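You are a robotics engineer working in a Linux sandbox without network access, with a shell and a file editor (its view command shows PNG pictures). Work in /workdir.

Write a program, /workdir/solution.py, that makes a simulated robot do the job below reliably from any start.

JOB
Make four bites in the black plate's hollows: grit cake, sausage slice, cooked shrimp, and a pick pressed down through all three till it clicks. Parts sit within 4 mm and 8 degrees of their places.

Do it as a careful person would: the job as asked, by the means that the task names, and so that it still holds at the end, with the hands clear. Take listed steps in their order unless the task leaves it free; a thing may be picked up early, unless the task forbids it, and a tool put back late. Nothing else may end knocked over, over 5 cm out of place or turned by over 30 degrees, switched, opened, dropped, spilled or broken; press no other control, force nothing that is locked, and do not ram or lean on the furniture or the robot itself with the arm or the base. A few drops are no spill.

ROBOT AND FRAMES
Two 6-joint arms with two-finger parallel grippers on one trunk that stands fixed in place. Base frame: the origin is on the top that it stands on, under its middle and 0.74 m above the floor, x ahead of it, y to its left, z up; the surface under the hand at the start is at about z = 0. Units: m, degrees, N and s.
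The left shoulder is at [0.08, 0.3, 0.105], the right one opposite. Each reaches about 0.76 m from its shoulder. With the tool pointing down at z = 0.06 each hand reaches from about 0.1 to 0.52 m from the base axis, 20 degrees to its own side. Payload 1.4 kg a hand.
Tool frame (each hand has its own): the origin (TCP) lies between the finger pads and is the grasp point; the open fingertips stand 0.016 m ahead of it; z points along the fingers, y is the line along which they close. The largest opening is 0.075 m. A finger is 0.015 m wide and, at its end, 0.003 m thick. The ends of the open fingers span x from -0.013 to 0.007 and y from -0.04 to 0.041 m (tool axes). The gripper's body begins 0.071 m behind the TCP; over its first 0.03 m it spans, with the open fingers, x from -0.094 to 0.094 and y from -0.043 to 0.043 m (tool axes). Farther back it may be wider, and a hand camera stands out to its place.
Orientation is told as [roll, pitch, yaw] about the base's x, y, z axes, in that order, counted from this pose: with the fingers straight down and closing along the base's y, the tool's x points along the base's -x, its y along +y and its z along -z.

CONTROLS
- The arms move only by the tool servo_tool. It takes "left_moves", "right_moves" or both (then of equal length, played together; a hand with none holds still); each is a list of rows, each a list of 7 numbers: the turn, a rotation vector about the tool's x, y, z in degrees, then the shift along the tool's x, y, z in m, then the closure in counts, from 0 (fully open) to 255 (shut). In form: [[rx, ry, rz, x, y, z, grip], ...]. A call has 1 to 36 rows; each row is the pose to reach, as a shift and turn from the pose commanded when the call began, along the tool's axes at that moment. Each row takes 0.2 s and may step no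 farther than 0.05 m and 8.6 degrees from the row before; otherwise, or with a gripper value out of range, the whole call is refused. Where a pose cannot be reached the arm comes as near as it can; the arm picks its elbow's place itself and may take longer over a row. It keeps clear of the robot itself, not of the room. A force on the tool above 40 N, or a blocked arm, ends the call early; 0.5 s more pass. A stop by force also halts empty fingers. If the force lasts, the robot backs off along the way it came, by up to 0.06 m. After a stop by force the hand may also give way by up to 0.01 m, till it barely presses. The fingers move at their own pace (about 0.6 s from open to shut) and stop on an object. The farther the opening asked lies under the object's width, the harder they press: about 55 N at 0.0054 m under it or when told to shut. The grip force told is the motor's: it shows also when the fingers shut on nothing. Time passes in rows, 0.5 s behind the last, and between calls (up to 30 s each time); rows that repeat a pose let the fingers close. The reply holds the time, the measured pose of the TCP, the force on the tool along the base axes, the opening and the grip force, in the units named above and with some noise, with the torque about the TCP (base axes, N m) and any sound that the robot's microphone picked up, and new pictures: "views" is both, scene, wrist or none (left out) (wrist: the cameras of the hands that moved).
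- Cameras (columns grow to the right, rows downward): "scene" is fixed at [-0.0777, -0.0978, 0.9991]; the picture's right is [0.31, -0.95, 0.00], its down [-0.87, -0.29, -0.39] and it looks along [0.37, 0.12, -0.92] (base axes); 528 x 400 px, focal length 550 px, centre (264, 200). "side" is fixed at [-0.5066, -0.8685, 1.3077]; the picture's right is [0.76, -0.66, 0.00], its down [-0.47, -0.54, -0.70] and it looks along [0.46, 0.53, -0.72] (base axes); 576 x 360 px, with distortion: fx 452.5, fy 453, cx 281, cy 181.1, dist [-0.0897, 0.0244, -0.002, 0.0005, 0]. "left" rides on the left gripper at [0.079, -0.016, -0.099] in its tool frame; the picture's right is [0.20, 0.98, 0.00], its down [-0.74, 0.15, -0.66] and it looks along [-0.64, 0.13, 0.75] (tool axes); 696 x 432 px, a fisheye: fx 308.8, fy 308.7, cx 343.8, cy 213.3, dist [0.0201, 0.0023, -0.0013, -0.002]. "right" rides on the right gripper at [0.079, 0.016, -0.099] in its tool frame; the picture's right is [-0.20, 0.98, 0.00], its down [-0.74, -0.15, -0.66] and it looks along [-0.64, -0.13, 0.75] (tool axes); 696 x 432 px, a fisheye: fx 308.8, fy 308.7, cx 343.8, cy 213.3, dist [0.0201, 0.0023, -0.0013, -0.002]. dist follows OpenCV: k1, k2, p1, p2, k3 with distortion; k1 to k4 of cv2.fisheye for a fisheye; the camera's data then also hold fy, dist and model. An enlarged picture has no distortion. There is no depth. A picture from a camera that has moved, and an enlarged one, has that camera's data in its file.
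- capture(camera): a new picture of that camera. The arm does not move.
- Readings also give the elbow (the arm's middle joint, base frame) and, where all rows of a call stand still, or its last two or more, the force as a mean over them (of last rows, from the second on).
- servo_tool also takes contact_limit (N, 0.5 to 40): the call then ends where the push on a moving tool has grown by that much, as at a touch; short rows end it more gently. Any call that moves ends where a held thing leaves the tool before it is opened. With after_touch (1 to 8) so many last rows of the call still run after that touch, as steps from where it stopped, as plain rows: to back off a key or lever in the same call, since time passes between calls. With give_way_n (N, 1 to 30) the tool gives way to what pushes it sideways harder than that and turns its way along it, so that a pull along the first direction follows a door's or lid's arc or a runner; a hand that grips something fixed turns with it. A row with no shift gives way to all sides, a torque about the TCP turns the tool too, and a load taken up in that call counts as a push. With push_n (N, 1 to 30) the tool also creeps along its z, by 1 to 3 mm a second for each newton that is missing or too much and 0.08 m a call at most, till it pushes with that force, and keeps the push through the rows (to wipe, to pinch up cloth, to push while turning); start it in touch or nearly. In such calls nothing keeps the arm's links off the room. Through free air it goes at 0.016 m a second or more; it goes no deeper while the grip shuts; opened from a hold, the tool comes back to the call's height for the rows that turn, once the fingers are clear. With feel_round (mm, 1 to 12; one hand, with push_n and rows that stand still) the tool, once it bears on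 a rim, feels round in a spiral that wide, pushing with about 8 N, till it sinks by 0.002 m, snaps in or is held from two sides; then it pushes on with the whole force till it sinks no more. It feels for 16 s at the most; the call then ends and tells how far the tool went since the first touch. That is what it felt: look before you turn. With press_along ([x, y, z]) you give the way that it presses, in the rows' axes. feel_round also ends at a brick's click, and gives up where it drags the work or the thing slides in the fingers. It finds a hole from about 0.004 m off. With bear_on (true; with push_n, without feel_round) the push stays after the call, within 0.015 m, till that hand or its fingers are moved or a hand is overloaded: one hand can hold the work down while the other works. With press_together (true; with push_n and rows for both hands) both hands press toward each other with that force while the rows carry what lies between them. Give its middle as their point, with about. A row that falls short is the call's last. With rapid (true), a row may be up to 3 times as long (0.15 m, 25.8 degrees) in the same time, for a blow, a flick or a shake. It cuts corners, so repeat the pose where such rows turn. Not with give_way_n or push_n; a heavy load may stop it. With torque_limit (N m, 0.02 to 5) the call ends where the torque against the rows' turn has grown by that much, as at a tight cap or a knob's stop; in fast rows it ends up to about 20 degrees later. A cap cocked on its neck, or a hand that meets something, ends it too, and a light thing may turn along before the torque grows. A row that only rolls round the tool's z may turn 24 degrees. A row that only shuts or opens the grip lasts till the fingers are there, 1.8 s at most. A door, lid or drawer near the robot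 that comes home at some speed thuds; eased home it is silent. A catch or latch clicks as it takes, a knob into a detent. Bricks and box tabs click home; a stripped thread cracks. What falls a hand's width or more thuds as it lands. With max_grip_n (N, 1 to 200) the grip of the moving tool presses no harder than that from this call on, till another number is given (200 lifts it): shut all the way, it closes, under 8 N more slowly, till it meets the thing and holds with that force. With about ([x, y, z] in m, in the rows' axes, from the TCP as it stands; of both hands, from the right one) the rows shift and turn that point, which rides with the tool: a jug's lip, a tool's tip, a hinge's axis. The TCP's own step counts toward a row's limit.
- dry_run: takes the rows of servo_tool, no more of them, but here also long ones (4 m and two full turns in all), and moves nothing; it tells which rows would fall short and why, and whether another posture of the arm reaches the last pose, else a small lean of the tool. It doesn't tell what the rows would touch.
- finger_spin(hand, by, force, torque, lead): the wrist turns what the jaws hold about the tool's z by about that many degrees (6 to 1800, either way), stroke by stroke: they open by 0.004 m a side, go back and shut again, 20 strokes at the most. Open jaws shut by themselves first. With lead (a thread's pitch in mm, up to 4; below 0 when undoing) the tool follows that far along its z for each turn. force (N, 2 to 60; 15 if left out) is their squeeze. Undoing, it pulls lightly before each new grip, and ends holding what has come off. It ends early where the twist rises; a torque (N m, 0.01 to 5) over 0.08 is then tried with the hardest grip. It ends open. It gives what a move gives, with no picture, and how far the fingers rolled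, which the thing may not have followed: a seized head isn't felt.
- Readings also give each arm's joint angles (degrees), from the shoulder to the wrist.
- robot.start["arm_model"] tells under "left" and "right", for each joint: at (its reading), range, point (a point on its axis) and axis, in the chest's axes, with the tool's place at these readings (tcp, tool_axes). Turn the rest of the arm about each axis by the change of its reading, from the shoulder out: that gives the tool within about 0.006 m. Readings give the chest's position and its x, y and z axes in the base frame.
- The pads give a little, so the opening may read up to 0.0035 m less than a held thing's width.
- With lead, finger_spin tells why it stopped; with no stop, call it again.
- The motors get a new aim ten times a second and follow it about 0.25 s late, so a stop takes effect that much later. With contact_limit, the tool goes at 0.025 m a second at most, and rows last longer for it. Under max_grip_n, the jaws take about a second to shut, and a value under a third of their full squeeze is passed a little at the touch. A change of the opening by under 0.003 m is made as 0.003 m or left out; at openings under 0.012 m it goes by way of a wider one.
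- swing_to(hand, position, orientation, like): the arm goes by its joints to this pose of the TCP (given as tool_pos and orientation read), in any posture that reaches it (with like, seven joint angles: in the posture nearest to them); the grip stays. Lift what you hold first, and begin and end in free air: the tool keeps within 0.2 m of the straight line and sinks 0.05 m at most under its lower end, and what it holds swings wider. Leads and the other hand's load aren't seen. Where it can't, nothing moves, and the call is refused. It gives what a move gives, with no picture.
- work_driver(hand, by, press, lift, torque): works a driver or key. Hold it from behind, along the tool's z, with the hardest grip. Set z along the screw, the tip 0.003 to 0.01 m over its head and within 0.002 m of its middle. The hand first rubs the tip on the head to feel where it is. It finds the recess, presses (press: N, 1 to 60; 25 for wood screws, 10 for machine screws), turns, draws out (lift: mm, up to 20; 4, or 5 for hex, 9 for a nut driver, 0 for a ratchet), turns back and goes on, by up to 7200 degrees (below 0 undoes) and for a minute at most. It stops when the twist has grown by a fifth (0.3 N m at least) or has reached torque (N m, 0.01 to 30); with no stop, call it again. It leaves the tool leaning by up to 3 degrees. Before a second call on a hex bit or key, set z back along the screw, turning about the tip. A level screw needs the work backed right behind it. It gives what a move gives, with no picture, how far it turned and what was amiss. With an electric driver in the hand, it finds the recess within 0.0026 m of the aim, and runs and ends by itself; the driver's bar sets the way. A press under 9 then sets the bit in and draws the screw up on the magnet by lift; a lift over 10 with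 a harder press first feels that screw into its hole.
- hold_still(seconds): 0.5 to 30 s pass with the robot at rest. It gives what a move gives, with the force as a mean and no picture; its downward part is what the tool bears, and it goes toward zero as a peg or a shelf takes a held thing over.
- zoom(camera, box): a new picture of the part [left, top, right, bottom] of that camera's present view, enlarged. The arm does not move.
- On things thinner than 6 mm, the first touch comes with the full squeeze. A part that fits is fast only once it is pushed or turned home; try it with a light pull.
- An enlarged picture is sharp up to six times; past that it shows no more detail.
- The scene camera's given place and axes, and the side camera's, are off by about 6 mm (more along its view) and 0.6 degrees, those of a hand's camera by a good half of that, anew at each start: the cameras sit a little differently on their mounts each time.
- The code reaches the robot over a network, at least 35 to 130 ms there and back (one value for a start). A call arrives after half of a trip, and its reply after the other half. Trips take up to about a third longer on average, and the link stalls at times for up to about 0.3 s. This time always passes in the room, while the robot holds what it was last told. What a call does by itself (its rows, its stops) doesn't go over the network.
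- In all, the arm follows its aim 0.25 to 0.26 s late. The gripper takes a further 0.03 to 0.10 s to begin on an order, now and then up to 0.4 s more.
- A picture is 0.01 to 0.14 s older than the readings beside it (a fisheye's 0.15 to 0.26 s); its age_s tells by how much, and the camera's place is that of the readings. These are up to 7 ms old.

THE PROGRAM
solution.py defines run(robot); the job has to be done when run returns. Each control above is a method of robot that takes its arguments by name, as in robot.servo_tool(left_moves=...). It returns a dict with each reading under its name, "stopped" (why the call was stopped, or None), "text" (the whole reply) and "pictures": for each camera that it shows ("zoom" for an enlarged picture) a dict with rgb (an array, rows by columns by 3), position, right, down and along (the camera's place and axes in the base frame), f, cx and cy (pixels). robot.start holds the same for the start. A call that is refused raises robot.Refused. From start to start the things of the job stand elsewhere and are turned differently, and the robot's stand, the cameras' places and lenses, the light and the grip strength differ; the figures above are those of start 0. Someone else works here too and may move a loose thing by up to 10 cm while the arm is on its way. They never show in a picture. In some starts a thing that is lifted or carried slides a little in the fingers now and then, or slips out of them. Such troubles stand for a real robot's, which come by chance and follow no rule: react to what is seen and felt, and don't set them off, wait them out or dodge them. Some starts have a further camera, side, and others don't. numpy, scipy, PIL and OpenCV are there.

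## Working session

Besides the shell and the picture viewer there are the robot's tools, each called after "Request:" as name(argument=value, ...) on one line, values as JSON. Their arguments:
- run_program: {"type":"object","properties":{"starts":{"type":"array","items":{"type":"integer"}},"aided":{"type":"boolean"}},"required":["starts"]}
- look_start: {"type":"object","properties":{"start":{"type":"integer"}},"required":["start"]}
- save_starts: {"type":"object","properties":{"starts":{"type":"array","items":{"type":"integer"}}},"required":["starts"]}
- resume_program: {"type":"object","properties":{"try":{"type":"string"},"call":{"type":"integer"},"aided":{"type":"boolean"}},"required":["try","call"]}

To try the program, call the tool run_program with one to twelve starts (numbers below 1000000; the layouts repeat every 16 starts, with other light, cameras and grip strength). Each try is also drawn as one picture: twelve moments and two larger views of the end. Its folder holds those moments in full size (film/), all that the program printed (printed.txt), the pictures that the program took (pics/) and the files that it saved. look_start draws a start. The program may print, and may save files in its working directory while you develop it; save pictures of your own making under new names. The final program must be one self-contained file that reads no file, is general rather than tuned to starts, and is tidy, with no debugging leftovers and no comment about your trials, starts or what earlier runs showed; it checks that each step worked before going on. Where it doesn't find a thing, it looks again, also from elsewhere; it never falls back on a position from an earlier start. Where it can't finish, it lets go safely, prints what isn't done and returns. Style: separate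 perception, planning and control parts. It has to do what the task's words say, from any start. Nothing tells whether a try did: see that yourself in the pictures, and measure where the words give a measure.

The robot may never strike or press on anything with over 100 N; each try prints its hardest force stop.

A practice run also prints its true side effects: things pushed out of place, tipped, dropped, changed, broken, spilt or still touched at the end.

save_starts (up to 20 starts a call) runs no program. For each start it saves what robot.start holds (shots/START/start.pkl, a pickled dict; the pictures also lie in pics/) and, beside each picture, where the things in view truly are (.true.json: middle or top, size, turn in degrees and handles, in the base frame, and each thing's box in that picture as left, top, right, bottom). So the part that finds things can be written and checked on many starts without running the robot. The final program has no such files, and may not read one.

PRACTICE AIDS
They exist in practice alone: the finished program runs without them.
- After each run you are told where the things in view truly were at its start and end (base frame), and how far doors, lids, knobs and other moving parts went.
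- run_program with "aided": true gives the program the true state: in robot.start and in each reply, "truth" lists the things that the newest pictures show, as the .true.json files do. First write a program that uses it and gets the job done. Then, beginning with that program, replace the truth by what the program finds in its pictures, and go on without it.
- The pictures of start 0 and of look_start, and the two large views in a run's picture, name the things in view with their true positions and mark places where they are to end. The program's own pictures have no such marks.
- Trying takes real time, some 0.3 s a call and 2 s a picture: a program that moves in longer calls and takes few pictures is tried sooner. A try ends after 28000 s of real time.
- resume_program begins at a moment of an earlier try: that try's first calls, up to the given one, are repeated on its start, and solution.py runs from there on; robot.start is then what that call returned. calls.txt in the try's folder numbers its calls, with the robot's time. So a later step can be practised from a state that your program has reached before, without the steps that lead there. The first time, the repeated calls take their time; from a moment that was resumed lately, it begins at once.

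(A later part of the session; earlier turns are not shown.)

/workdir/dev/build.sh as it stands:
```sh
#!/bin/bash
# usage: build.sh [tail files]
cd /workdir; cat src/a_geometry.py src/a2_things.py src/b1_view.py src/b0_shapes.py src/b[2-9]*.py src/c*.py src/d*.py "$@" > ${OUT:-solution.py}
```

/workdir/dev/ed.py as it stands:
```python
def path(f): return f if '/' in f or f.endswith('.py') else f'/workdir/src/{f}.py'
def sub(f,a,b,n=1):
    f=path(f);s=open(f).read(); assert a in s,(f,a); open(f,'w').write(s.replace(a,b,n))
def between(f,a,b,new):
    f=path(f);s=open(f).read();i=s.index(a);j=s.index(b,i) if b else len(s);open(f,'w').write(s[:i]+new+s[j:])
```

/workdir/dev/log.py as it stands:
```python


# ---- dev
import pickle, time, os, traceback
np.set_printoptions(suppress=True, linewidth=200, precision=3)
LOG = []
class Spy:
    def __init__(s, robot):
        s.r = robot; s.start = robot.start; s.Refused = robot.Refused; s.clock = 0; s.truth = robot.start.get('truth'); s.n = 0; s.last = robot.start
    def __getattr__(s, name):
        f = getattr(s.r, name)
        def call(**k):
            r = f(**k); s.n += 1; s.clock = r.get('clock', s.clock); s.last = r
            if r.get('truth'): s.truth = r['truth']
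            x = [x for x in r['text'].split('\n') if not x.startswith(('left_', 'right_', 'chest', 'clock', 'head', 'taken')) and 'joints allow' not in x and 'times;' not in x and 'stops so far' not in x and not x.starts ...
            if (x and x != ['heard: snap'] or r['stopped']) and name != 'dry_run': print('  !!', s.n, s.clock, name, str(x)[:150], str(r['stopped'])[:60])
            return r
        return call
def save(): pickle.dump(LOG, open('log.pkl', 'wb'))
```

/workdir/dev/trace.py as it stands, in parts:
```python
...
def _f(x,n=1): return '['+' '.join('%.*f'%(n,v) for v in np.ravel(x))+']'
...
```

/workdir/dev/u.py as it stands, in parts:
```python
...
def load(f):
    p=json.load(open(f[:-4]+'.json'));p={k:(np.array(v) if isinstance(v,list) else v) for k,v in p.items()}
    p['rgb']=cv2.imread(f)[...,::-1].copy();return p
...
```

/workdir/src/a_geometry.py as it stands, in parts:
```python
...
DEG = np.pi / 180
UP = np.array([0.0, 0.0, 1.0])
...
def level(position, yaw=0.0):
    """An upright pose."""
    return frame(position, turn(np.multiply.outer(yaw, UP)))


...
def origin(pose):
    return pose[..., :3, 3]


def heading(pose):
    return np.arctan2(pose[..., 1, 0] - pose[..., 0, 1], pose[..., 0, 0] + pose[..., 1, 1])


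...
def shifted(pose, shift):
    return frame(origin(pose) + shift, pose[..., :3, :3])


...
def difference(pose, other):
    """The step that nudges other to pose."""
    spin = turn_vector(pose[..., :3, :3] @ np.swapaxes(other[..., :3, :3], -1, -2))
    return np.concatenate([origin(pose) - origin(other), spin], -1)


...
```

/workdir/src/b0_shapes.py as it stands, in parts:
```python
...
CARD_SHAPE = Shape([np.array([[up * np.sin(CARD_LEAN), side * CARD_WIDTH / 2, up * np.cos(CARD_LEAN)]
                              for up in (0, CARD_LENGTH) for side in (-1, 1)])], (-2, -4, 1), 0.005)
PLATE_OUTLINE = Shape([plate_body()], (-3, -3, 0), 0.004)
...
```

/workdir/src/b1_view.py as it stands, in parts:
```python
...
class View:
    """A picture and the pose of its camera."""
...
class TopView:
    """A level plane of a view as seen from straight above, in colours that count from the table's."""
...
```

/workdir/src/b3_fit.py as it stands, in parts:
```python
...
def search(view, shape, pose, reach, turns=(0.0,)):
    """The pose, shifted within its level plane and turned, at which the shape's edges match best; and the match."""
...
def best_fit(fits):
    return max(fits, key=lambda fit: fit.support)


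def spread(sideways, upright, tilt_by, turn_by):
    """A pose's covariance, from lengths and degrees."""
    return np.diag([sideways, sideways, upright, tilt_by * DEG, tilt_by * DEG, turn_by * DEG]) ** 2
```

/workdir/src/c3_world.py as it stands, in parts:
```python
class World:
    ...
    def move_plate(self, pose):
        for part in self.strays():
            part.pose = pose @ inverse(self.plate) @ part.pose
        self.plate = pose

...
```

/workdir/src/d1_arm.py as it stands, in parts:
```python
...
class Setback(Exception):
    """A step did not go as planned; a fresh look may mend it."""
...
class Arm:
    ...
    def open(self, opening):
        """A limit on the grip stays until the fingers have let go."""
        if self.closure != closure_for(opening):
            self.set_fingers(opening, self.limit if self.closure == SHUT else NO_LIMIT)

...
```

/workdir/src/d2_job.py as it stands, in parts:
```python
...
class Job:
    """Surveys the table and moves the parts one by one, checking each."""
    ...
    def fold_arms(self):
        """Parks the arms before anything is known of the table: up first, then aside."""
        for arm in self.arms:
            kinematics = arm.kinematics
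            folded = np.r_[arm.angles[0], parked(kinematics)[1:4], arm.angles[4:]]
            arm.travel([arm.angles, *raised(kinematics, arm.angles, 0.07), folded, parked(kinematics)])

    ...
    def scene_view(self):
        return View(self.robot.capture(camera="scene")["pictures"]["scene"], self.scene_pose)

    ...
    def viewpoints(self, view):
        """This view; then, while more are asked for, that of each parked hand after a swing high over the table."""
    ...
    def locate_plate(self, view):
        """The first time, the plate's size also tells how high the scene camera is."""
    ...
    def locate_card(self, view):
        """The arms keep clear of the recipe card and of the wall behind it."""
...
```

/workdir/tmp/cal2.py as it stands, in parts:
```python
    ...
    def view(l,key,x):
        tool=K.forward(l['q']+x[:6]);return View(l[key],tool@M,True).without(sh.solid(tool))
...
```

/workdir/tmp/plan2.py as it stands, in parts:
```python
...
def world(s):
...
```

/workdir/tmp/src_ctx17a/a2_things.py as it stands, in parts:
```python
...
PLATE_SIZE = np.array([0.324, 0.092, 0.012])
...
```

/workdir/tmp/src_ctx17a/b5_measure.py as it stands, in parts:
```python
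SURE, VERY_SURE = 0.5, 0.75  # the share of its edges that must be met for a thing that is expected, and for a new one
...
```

```bash
cd /workdir && cat > dev/t_fallback.py <<'E'


# ---- dev: force fallback
_fp,_fc=find_plate,find_card
def find_plate(top):
    r=_fp(top)
    if top.view.fisheye is None:
        _G['true_plate']=r;return level([0.1,0.6,0],0)
    print('plate guess',_f(difference(r,_G['true_plate'])*_U));return r
def find_card(top):
    r=_fc(top)
    if top.view.fisheye is None:
        _G['true_card']=refine(top.view,CARD_SHAPE,r,spread(0.02,0.0001,0.01,3),(10,8,6,4,3));return level([0.1,0.6,0],0)
    print('card guess',_f(difference(r,_G['true_card'].pose)*_U));return r
_rf=refine
def refine(view,shape,*a,**k):
    r=_rf(view,shape,*a,**k)
    if shape in(CARD_SHAPE,PLATE_OUTLINE): print('  fit','card' if shape is CARD_SHAPE else 'plate',view.fisheye is not None,'%.2f'%r.support)
    return r
def _work(j):
    j.fold_arms()
    v=j.scene_view()
    try:
        j.locate_plate(v);print('plate',_f(difference(j.world.plate,_G['true_plate'])*_U))
        j.locate_card(v);print('card',_f(difference(j.world.card,_G['true_card'].pose)*_U))
    except Setback as s: print(s)
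Job.work=_work;Job.report=lambda j:0
E
dev/build.sh dev/log.py dev/trace.py dev/t_fallback.py
```

```text
(no output)
```

Request:
run_program(starts=[1,4,6,11,66], aided=true)

```text
start 1: the program ran to its end; ended at 38 s after 13 calls; force stops 0; side effects: none; picture: runs/074_start1/film.png
truly, at the start (base frame, m): long stoneware plate middle [0.271, -0.075, 0.006], turned -92.0 degrees; grit cake middle [0.065, 0.146, 0.01], turned -45.0 degrees; sausage slice middle [0.392, 0.276, 0.005], turned -129.0 degrees; cooked shrimp middle [0.406, 0.034, 0.011], turned -75.0 degrees; grit cake middle [0.284, 0.254, 0.01], turned 34.0 degrees; sausage slice middle [0.477, 0.253, 0.005], turned -11.0 degrees; cooked shrimp middle [0.415, -0.044, 0.011], turned 15.0 degrees; grit cake middle [0.405, 0.159, 0.01], turned 113.0 degrees; sausage slice middle [0.13, -0.066, 0.005], turned -106.0 degrees; cooked shrimp middle [0.421, -0.12, 0.011], turned 130.0 degrees; grit cake middle [0.137, 0.037, 0.01], turned -50.0 degrees; sausage slice middle [0.137, -0.161, 0.005], turned -157.0 degrees; cooked shrimp middle [0.428, -0.198, 0.011], turned -155.0 degrees; bamboo pick middle [0.245, -0.339, 0.044], turned -98.0 degrees; bamboo pick middle [0.291, -0.345, 0.044], turned -98.0 degrees; bamboo pick middle [0.337, -0.352, 0.044], turned -98.0 degrees
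truly, at the end (base frame, m): long stoneware plate middle [0.271, -0.075, 0.006], turned -92.0 degrees; grit cake middle [0.065, 0.146, 0.01], turned -45.0 degrees; sausage slice middle [0.392, 0.276, 0.005], turned -129.0 degrees; cooked shrimp middle [0.406, 0.034, 0.011], turned -75.0 degrees; grit cake middle [0.284, 0.254, 0.01], turned 34.0 degrees; sausage slice middle [0.477, 0.253, 0.005], turned -11.0 degrees; cooked shrimp middle [0.415, -0.044, 0.011], turned 15.0 degrees; grit cake middle [0.405, 0.159, 0.01], turned 113.0 degrees; sausage slice middle [0.13, -0.066, 0.005], turned -106.0 degrees; cooked shrimp middle [0.421, -0.12, 0.011], turned 130.0 degrees; grit cake middle [0.137, 0.037, 0.01], turned -50.0 degrees; sausage slice middle [0.137, -0.161, 0.005], turned -157.0 degrees; cooked shrimp middle [0.428, -0.198, 0.011], turned -155.0 degrees; bamboo pick middle [0.245, -0.339, 0.044], turned -98.0 degrees; bamboo pick middle [0.291, -0.345, 0.044], turned -98.0 degrees; bamboo pick middle [0.337, -0.352, 0.044], turned -98.0 degrees
  fit plate False 0.12
plate guess [0.0 -121.5 0.0 0.0 0.0 3.0]
  fit plate False 0.63
plate [-0.5 -73.4 0.0 0.0 0.0 1.0]
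  fit card False 0.95
  fit card False 0.11
card guess [14.8 -42.6 0.0 0.0 0.0 -0.1]
  fit card True 0.53
card [17.0 -52.7 0.0 0.0 0.0 0.6]
calls 13 clock 38.4 real 28 cpu 4

start 4: the program ran to its end; ended at 40 s after 13 calls; force stops 0; side effects: none; picture: runs/074_start4/film.png
truly, at the start (base frame, m): long stoneware plate middle [0.293, -0.161, 0.006], turned -91.0 degrees; grit cake middle [0.462, 0.164, 0.01], turned 90.0 degrees; sausage slice middle [0.093, 0.03, 0.005], turned 29.0 degrees; cooked shrimp middle [0.463, -0.081, 0.011], turned -85.0 degrees; grit cake middle [0.079, -0.107, 0.01], turned -98.0 degrees; sausage slice middle [0.336, 0.057, 0.005], turned 68.0 degrees; cooked shrimp middle [0.458, -0.159, 0.011], turned 5.0 degrees; grit cake middle [0.607, 0.098, 0.01], turned 66.0 degrees; sausage slice middle [0.256, -0.571, 0.005], turned 0.0 degrees; cooked shrimp middle [0.451, -0.235, 0.011], turned 120.0 degrees; grit cake middle [0.34, 0.175, 0.01], turned -27.0 degrees; sausage slice middle [0.615, -0.477, 0.005], turned 44.0 degrees; cooked shrimp middle [0.444, -0.313, 0.011], turned -165.0 degrees; bamboo pick middle [0.319, -0.491, 0.044], turned -101.0 degrees; bamboo pick middle [0.364, -0.5, 0.044], turned -101.0 degrees; bamboo pick middle [0.409, -0.509, 0.044], turned -101.0 degrees
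truly, at the end (base frame, m): long stoneware plate middle [0.293, -0.161, 0.006], turned -91.0 degrees; grit cake middle [0.462, 0.164, 0.01], turned 90.0 degrees; sausage slice middle [0.093, 0.03, 0.005], turned 29.0 degrees; cooked shrimp middle [0.463, -0.081, 0.011], turned -85.0 degrees; grit cake middle [0.079, -0.107, 0.01], turned -98.0 degrees; sausage slice middle [0.336, 0.057, 0.005], turned 68.0 degrees; cooked shrimp middle [0.458, -0.159, 0.011], turned 5.0 degrees; grit cake middle [0.607, 0.098, 0.01], turned 66.0 degrees; sausage slice middle [0.256, -0.571, 0.005], turned 0.0 degrees; cooked shrimp middle [0.451, -0.235, 0.011], turned 120.0 degrees; grit cake middle [0.34, 0.175, 0.01], turned -27.0 degrees; sausage slice middle [0.615, -0.477, 0.005], turned 44.0 degrees; cooked shrimp middle [0.444, -0.313, 0.011], turned -165.0 degrees; bamboo pick middle [0.319, -0.491, 0.044], turned -101.0 degrees; bamboo pick middle [0.364, -0.5, 0.044], turned -101.0 degrees; bamboo pick middle [0.409, -0.509, 0.044], turned -101.0 degrees
  fit plate False 0.00
plate guess [-3.0 -24.0 0.0 0.0 0.0 -6.0]
  fit plate False 0.94
plate [2.5 0.7 -0.0 0.0 0.0 -1.1]
  fit card False 0.94
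  fit card False 0.00
card guess [-8.8 -1.7 -0.0 -0.0 0.0 -4.1]
  fit card True 0.84
card [-6.7 -9.2 -0.0 -0.0 0.0 -3.6]
calls 13 clock 39.9 real 28 cpu 4

start 6: the program ran to its end; ended at 62 s after 21 calls; force stops 0; side effects: none; picture: runs/074_start6/film.png
truly, at the start (base frame, m): long stoneware plate middle [0.323, 0.121, 0.006], turned -87.0 degrees; grit cake middle [0.352, 0.468, 0.01], turned -82.0 degrees; sausage slice middle [0.211, 0.14, 0.005], turned 175.0 degrees; cooked shrimp middle [0.446, 0.221, 0.011], turned -76.0 degrees; grit cake middle [0.513, 0.355, 0.01], turned 136.0 degrees; sausage slice middle [0.427, 0.53, 0.005], turned 27.0 degrees; cooked shrimp middle [0.452, 0.143, 0.011], turned 14.0 degrees; grit cake middle [0.181, 0.289, 0.01], turned 118.0 degrees; sausage slice middle [0.171, 0.039, 0.005], turned -54.0 degrees; cooked shrimp middle [0.457, 0.067, 0.011], turned 129.0 degrees; grit cake middle [0.393, 0.385, 0.01], turned 123.0 degrees; sausage slice middle [0.161, -0.149, 0.005], turned -114.0 degrees; cooked shrimp middle [0.462, -0.011, 0.011], turned -156.0 degrees; bamboo pick middle [0.305, -0.151, 0.044], turned -75.0 degrees; bamboo pick middle [0.349, -0.139, 0.044], turned -75.0 degrees; bamboo pick middle [0.393, -0.127, 0.044], turned -75.0 degrees
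truly, at the end (base frame, m): long stoneware plate middle [0.323, 0.121, 0.006], turned -87.0 degrees; grit cake middle [0.352, 0.468, 0.01], turned -82.0 degrees; sausage slice middle [0.211, 0.14, 0.005], turned 175.0 degrees; cooked shrimp middle [0.446, 0.221, 0.011], turned -76.0 degrees; grit cake middle [0.513, 0.355, 0.01], turned 136.0 degrees; sausage slice middle [0.427, 0.53, 0.005], turned 27.0 degrees; cooked shrimp middle [0.452, 0.143, 0.011], turned 14.0 degrees; grit cake middle [0.181, 0.289, 0.01], turned 118.0 degrees; sausage slice middle [0.171, 0.039, 0.005], turned -54.0 degrees; cooked shrimp middle [0.457, 0.067, 0.011], turned 129.0 degrees; grit cake middle [0.393, 0.385, 0.01], turned 123.0 degrees; sausage slice middle [0.161, -0.149, 0.005], turned -114.0 degrees; cooked shrimp middle [0.462, -0.011, 0.011], turned -156.0 degrees; bamboo pick middle [0.305, -0.151, 0.044], turned -75.0 degrees; bamboo pick middle [0.349, -0.139, 0.044], turned -75.0 degrees; bamboo pick middle [0.393, -0.127, 0.044], turned -75.0 degrees
  fit plate False 0.09
plate guess [-15.0 -597.0 0.0 0.0 0.0 -84.0]
  fit plate False 0.37
plate guess [-18.0 49.5 0.0 0.0 0.0 3.0]
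  fit plate False 0.94
plate [-1.4 0.4 0.0 0.0 0.0 0.1]
  fit card False 0.96
  fit card False 0.23
card guess [-725.3 -575.9 -0.0 0.0 -0.0 -30.1]
  fit card True 0.27
card guess [-12.8 52.6 -0.0 0.0 -0.0 2.9]
  fit card True 0.66
card [-10.6 52.8 -0.0 0.0 -0.0 2.8]
calls 21 clock 61.8 real 44 cpu 5

start 11: the program ran to its end; ended at 38 s after 13 calls; force stops 0; side effects: none; picture: runs/074_start11/film.png
truly, at the start (base frame, m): long stoneware plate middle [0.297, -0.121, 0.006], turned -91.0 degrees; grit cake middle [0.072, 0.121, 0.01], turned 5.0 degrees; sausage slice middle [0.257, 0.2, 0.005], turned 128.0 degrees; cooked shrimp middle [0.474, 0.054, 0.011], turned -89.0 degrees; grit cake middle [0.465, 0.225, 0.01], turned -17.0 degrees; sausage slice middle [0.363, 0.315, 0.005], turned -137.0 degrees; cooked shrimp middle [0.462, -0.023, 0.011], turned 1.0 degrees; grit cake middle [0.188, -0.139, 0.01], turned -38.0 degrees; sausage slice middle [0.132, -0.38, 0.005], turned 30.0 degrees; cooked shrimp middle [0.449, -0.099, 0.011], turned 116.0 degrees; grit cake middle [0.169, 0.206, 0.01], turned 176.0 degrees; sausage slice middle [0.43, -0.505, 0.005], turned 161.0 degrees; cooked shrimp middle [0.435, -0.176, 0.011], turned -169.0 degrees; bamboo pick middle [0.243, -0.406, 0.044], turned -88.0 degrees; bamboo pick middle [0.289, -0.404, 0.044], turned -88.0 degrees; bamboo pick middle [0.335, -0.403, 0.044], turned -88.0 degrees
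truly, at the end (base frame, m): long stoneware plate middle [0.297, -0.121, 0.006], turned -91.0 degrees; grit cake middle [0.072, 0.121, 0.01], turned 5.0 degrees; sausage slice middle [0.257, 0.2, 0.005], turned 128.0 degrees; cooked shrimp middle [0.474, 0.054, 0.011], turned -89.0 degrees; grit cake middle [0.465, 0.225, 0.01], turned -17.0 degrees; sausage slice middle [0.363, 0.315, 0.005], turned -137.0 degrees; cooked shrimp middle [0.462, -0.023, 0.011], turned 1.0 degrees; grit cake middle [0.188, -0.139, 0.01], turned -38.0 degrees; sausage slice middle [0.132, -0.38, 0.005], turned 30.0 degrees; cooked shrimp middle [0.449, -0.099, 0.011], turned 116.0 degrees; grit cake middle [0.169, 0.206, 0.01], turned 176.0 degrees; sausage slice middle [0.43, -0.505, 0.005], turned 161.0 degrees; cooked shrimp middle [0.435, -0.176, 0.011], turned -169.0 degrees; bamboo pick middle [0.243, -0.406, 0.044], turned -88.0 degrees; bamboo pick middle [0.289, -0.404, 0.044], turned -88.0 degrees; bamboo pick middle [0.335, -0.403, 0.044], turned -88.0 degrees
  fit plate False 0.13
plate guess [-19.5 -63.0 0.0 0.0 0.0 0.0]
  fit plate False 0.94
plate [-1.4 0.6 0.0 0.0 0.0 -1.0]
  fit card False 0.94
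  fit card False 0.09
card guess [-23.5 -18.4 -0.0 0.0 -0.0 2.9]
  fit card True 0.52
card [-20.5 -18.3 -0.0 0.0 -0.0 2.0]
calls 13 clock 38.0 real 27 cpu 3

start 66: the program ran to its end; ended at 50 s after 17 calls; force stops 0; side effects: none; picture: runs/074_start66/film.png
truly, at the start (base frame, m): long stoneware plate middle [0.306, 0.217, 0.006], turned 85.0 degrees; grit cake middle [0.326, 0.456, 0.01], turned -145.0 degrees; sausage slice middle [0.413, 0.502, 0.005], turned 13.0 degrees; cooked shrimp middle [0.441, 0.272, 0.011], turned -74.0 degrees; grit cake middle [0.108, 0.49, 0.01], turned -94.0 degrees; sausage slice middle [0.501, 0.574, 0.005], turned 38.0 degrees; cooked shrimp middle [0.45, 0.194, 0.011], turned 16.0 degrees; grit cake middle [0.162, 0.168, 0.01], turned 36.0 degrees; sausage slice middle [0.16, 0.247, 0.005], turned 80.0 degrees; cooked shrimp middle [0.458, 0.118, 0.011], turned 131.0 degrees; grit cake middle [0.159, 0.343, 0.01], turned 119.0 degrees; sausage slice middle [0.249, -0.028, 0.005], turned 10.0 degrees; cooked shrimp middle [0.466, 0.04, 0.011], turned -154.0 degrees; bamboo pick middle [0.381, -0.082, 0.044], turned -89.0 degrees; bamboo pick middle [0.427, -0.081, 0.044], turned -89.0 degrees; bamboo pick middle [0.473, -0.08, 0.044], turned -89.0 degrees
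truly, at the end (base frame, m): long stoneware plate middle [0.306, 0.217, 0.006], turned 85.0 degrees; grit cake middle [0.326, 0.456, 0.01], turned -145.0 degrees; sausage slice middle [0.413, 0.502, 0.005], turned 13.0 degrees; cooked shrimp middle [0.441, 0.272, 0.011], turned -74.0 degrees; grit cake middle [0.108, 0.49, 0.01], turned -94.0 degrees; sausage slice middle [0.501, 0.574, 0.005], turned 38.0 degrees; cooked shrimp middle [0.45, 0.194, 0.011], turned 16.0 degrees; grit cake middle [0.162, 0.168, 0.01], turned 36.0 degrees; sausage slice middle [0.16, 0.247, 0.005], turned 80.0 degrees; cooked shrimp middle [0.458, 0.118, 0.011], turned 131.0 degrees; grit cake middle [0.159, 0.343, 0.01], turned 119.0 degrees; sausage slice middle [0.249, -0.028, 0.005], turned 10.0 degrees; cooked shrimp middle [0.466, 0.04, 0.011], turned -154.0 degrees; bamboo pick middle [0.381, -0.082, 0.044], turned -89.0 degrees; bamboo pick middle [0.427, -0.081, 0.044], turned -89.0 degrees; bamboo pick middle [0.473, -0.08, 0.044], turned -89.0 degrees
  fit plate False 0.06
plate guess [19.5 -633.0 0.0 0.0 0.0 -84.0]
  fit plate False 0.70
plate [65.9 -639.9 -0.0 0.0 0.0 -84.0]
  fit card False 0.63
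  fit card False 0.32
card guess [-761.4 -700.3 0.0 -0.0 -0.0 -2.7]
  fit card True 0.07
card guess [-2.4 -47.8 0.0 -0.0 -0.0 3.3]
  fit card True 0.73
card [0.6 -30.6 0.0 -0.0 -0.0 3.8]
calls 17 clock 50.0 real 36 cpu 4
```

```bash
cd /workdir && ls runs/073_start68/pics | grep scene; cat > tmp/sup.py <<'E'
import sys; sys.path.insert(0,"/workdir/dev"); from lib import *
for d in sorted(glob.glob('/workdir/runs/073_*')+glob.glob('/workdir/runs/070_*')+glob.glob('/workdir/runs/069_*')):
    out=[]
    F=sorted(glob.glob(d+'/pics/*_scene.png'))
    for f in [F[1],F[-1]]:
        p=json.load(open(f[:-4]+'.json'));p['rgb']=cv2.imread(f)[...,::-1]
        v=View(p)
        g=find_plate(TopView(v,PLATE_SIZE[2]));fit=refine(v,PLATE_OUTLINE,g,spread(0.01,0.01,0.01,3),(5,4,3,2))
        c=refine(v,CARD_SHAPE,find_card(TopView(v,0.0)),spread(0.02,0.0001,0.01,3),(10,8,6,4,3))
        out.append('%.2f/%.2f'%(fit.support,c.support))
    print(d[-11:],*out,end=' | ')
E
python tmp/sup.py
```

```text
000_scene.json
000_scene.png
007_scene.json
007_scene.png
054_scene.json
054_scene.png
086_scene.json
086_scene.png
607_scene.json
607_scene.png
069_start39 0.94/0.67 0.94/0.67 | 069_start40 0.94/0.80 0.94/0.80 | 069_start41 0.94/0.83 0.94/0.83 | 069_start42 0.94/0.88 0.94/0.90 | 069_start44 0.85/0.82 0.83/0.82 | 069_start45 0.94/0.96 0.94/0.96 | 069_start46 0.94/0.94 0.94/0.94 | 069_start47 0.94/0.96 0.94/0.96 | 069_start49 0.94/0.95 0.94/0.95 | 069_start50 0.94/0.96 0.88/0.96 | 069_start53 0.94/0.96 0.90/0.96 | 069_start54 0.94/0.96 0.94/0.96 | 070_start55 0.94/0.77 0.94/0.77 | 070_start56 0.94/0.88 0.94/0.88 | 070_start57 0.94/0.96 0.94/0.96 | 070_start58 0.94/0.94 0.94/0.94 | 070_start59 0.94/0.89 0.93/0.89 | 070_start60 0.94/0.95 0.94/0.95 | 070_start61 0.94/0.95 0.94/0.95 | 070_start63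 0.94/0.94 0.94/0.94 | 070_start64 0.94/0.96 0.91/0.96 | 070_start65 0.94/0.94 0.94/0.94 | 070_start66 0.94/0.62 0.71/0.63 | 070_start67 0.94/0.93 0.94/0.93 | 073_start68 0.94/0.95 0.94/0.95 | 073_start69 0.94/0.96 0.94/0.96 | 073_start70 0.94/0.95 0.94/0.95 | 073_start71 0.94/0.75 0.92/0.75 | 073_start72 0.94/0.94 0.94/0.94 | 073_start73 0.94/0.96 0.94/0.96 | 073_start74 0.94/0.96 0.93/0.96 | 073_start75 0.94/0.91 0.94/0.91 | 073_start76 0.94/0.96 0.94/0.96 | 073_start77 0.94/0.95 0.94/0.95 | 073_start78 0.94/0.85 0.94/0.85 | 073_start79 0.94/0.95 0.94/0.95 | 
```

```bash
cd /workdir && cat > tmp/e17c.py <<'E'
import sys; sys.path.insert(0,'/workdir/dev')
from ed import *
between('d2_job','    def locate_plate(','    def locate_card(','''    def locate_plate(self, view):
        """The first time, the plate's size also tells how high the scene camera is."""
        doubt, fits = spread(0.01, 0.01 if self.world.plate is None else 0.0001, 0.01, 3), []
        for other in self.viewpoints(view):
            guess = find_plate(TopView(other, PLATE_SIZE[2]))
            if other is not view:
                guess = search(view, PLATE_OUTLINE, guess, 0.14, np.arange(-9, 10, 3) * DEG)[0]
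            fits.append(refine(view, PLATE_OUTLINE, guess, doubt, (5, 4, 3, 2)))
            if fits[-1].support > VERY_SURE:
                break
        fit = best_fit(fits)
        if fit.support < SURE:
            raise Setback("the plate is not to be seen")
        self.world.move_plate(level(origin(fit.pose) * [1, 1, 0], heading(fit.pose)))
        view.pose = self.scene_pose = shifted(self.scene_pose, -origin(fit.pose) * UP)

''')
E
python tmp/e17c.py; dev/build.sh dev/log.py dev/trace.py dev/t_fallback.py
```

```text
(no output)
```

Request:
run_program(starts=[1,66])

```text
start 1: the program ran to its end; ended at 38 s after 13 calls; force stops 0; side effects: none; picture: runs/075_start1/film.png
truly, at the start (base frame, m): long stoneware plate middle [0.271, -0.075, 0.006], turned -92.0 degrees; grit cake middle [0.065, 0.146, 0.01], turned -45.0 degrees; sausage slice middle [0.392, 0.276, 0.005], turned -129.0 degrees; cooked shrimp middle [0.406, 0.034, 0.011], turned -75.0 degrees; grit cake middle [0.284, 0.254, 0.01], turned 34.0 degrees; sausage slice middle [0.477, 0.253, 0.005], turned -11.0 degrees; cooked shrimp middle [0.415, -0.044, 0.011], turned 15.0 degrees; grit cake middle [0.405, 0.159, 0.01], turned 113.0 degrees; sausage slice middle [0.13, -0.066, 0.005], turned -106.0 degrees; cooked shrimp middle [0.421, -0.12, 0.011], turned 130.0 degrees; grit cake middle [0.137, 0.037, 0.01], turned -50.0 degrees; sausage slice middle [0.137, -0.161, 0.005], turned -157.0 degrees; cooked shrimp middle [0.428, -0.198, 0.011], turned -155.0 degrees; bamboo pick middle [0.245, -0.339, 0.044], turned -98.0 degrees; bamboo pick middle [0.291, -0.345, 0.044], turned -98.0 degrees; bamboo pick middle [0.337, -0.352, 0.044], turned -98.0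 degrees
truly, at the end (base frame, m): long stoneware plate middle [0.271, -0.075, 0.006], turned -92.0 degrees; grit cake middle [0.065, 0.146, 0.01], turned -45.0 degrees; sausage slice middle [0.392, 0.276, 0.005], turned -129.0 degrees; cooked shrimp middle [0.406, 0.034, 0.011], turned -75.0 degrees; grit cake middle [0.284, 0.254, 0.01], turned 34.0 degrees; sausage slice middle [0.477, 0.253, 0.005], turned -11.0 degrees; cooked shrimp middle [0.415, -0.044, 0.011], turned 15.0 degrees; grit cake middle [0.405, 0.159, 0.01], turned 113.0 degrees; sausage slice middle [0.13, -0.066, 0.005], turned -106.0 degrees; cooked shrimp middle [0.421, -0.12, 0.011], turned 130.0 degrees; grit cake middle [0.137, 0.037, 0.01], turned -50.0 degrees; sausage slice middle [0.137, -0.161, 0.005], turned -157.0 degrees; cooked shrimp middle [0.428, -0.198, 0.011], turned -155.0 degrees; bamboo pick middle [0.245, -0.339, 0.044], turned -98.0 degrees; bamboo pick middle [0.291, -0.345, 0.044], turned -98.0 degrees; bamboo pick middle [0.337, -0.352, 0.044], turned -98.0 degrees
  fit plate False 0.12
plate guess [0.0 -120.0 0.0 0.0 0.0 3.0]
  fit plate False 0.94
plate [1.6 0.4 0.0 0.0 0.0 1.0]
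  fit card False 0.95
  fit card False 0.13
card guess [13.7 -41.5 -0.0 -0.0 0.0 -0.2]
  fit card True 0.53
card [15.9 -52.2 -0.0 -0.0 0.0 0.4]
calls 13 clock 38.1 real 26 cpu 3

start 66: the program ran to its end; ended at 50 s after 17 calls; force stops 0; side effects: none; picture: runs/075_start66/film.png
truly, at the start (base frame, m): long stoneware plate middle [0.306, 0.217, 0.006], turned 85.0 degrees; grit cake middle [0.326, 0.456, 0.01], turned -145.0 degrees; sausage slice middle [0.413, 0.502, 0.005], turned 13.0 degrees; cooked shrimp middle [0.441, 0.272, 0.011], turned -74.0 degrees; grit cake middle [0.108, 0.49, 0.01], turned -94.0 degrees; sausage slice middle [0.501, 0.574, 0.005], turned 38.0 degrees; cooked shrimp middle [0.45, 0.194, 0.011], turned 16.0 degrees; grit cake middle [0.162, 0.168, 0.01], turned 36.0 degrees; sausage slice middle [0.16, 0.247, 0.005], turned 80.0 degrees; cooked shrimp middle [0.458, 0.118, 0.011], turned 131.0 degrees; grit cake middle [0.159, 0.343, 0.01], turned 119.0 degrees; sausage slice middle [0.249, -0.028, 0.005], turned 10.0 degrees; cooked shrimp middle [0.466, 0.04, 0.011], turned -154.0 degrees; bamboo pick middle [0.381, -0.082, 0.044], turned -89.0 degrees; bamboo pick middle [0.427, -0.081, 0.044], turned -89.0 degrees; bamboo pick middle [0.473, -0.08, 0.044], turned -89.0 degrees
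truly, at the end (base frame, m): long stoneware plate middle [0.306, 0.217, 0.006], turned 85.0 degrees; grit cake middle [0.326, 0.456, 0.01], turned -145.0 degrees; sausage slice middle [0.413, 0.502, 0.005], turned 13.0 degrees; cooked shrimp middle [0.441, 0.272, 0.011], turned -74.0 degrees; grit cake middle [0.108, 0.49, 0.01], turned -94.0 degrees; sausage slice middle [0.501, 0.574, 0.005], turned 38.0 degrees; cooked shrimp middle [0.45, 0.194, 0.011], turned 16.0 degrees; grit cake middle [0.162, 0.168, 0.01], turned 36.0 degrees; sausage slice middle [0.16, 0.247, 0.005], turned 80.0 degrees; cooked shrimp middle [0.458, 0.118, 0.011], turned 131.0 degrees; grit cake middle [0.159, 0.343, 0.01], turned 119.0 degrees; sausage slice middle [0.249, -0.028, 0.005], turned 10.0 degrees; cooked shrimp middle [0.466, 0.04, 0.011], turned -154.0 degrees; bamboo pick middle [0.381, -0.082, 0.044], turned -89.0 degrees; bamboo pick middle [0.427, -0.081, 0.044], turned -89.0 degrees; bamboo pick middle [0.473, -0.08, 0.044], turned -89.0 degrees
  fit plate False 0.06
plate guess [19.5 -633.0 0.0 0.0 0.0 -84.0]
  fit plate False 0.79
plate [0.5 -658.9 0.0 0.0 0.0 -83.9]
  fit card False 0.63
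  fit card False 0.31
card guess [-758.9 -705.0 0.0 -0.0 -0.0 -2.8]
  fit card True 0.07
card guess [1.6 -46.5 0.0 -0.0 -0.0 3.2]
  fit card True 0.75
card [3.8 -28.1 0.0 -0.0 -0.0 3.7]
calls 17 clock 50.0 real 34 cpu 4
```

```bash
cd /workdir && python - <<'E'
import sys; sys.path.insert(0,'/workdir/dev')
from ed import *
sub('d2_job','if fits[-1].support > VERY_SURE:','if fits[0].support > VERY_SURE:')
E
ls runs/075_start66/pics | grep png; python - <<'E'
import cv2,glob
f=sorted(glob.glob('/workdir/runs/075_start66/pics/*scene.png'))[-1]
i=cv2.imread(f);print(i.shape);cv2.imwrite('/workdir/tmp/a.png',cv2.resize(i,None,fx=1.4,fy=1.4))
E
```

```text
000_left.png
000_right.png
000_scene.png
000_side.png
007_scene.png
011_right.png
017_right.png
023_left.png
(400, 528, 3)
```

View /workdir/tmp/a.png

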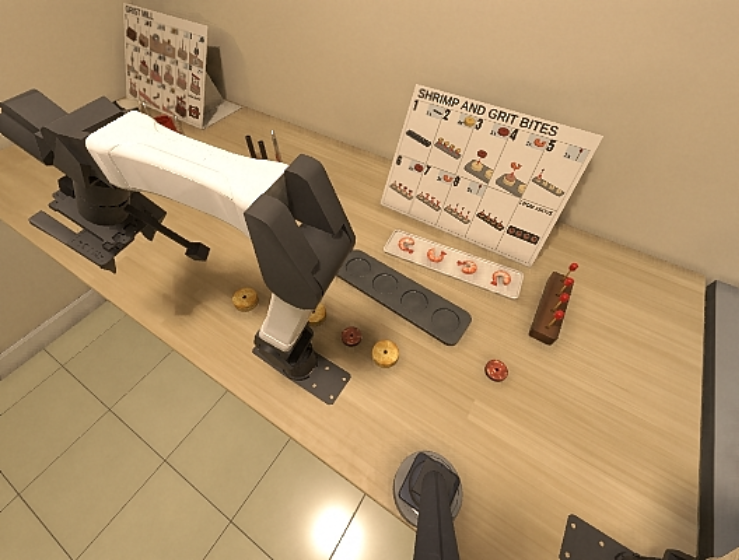

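```bash
cd /workdir && dev/build.sh dev/log.py dev/trace.py && rm -rf tmp/src_ctx17b && cp -r src tmp/src_ctx17b
```

```text
(no output)
```

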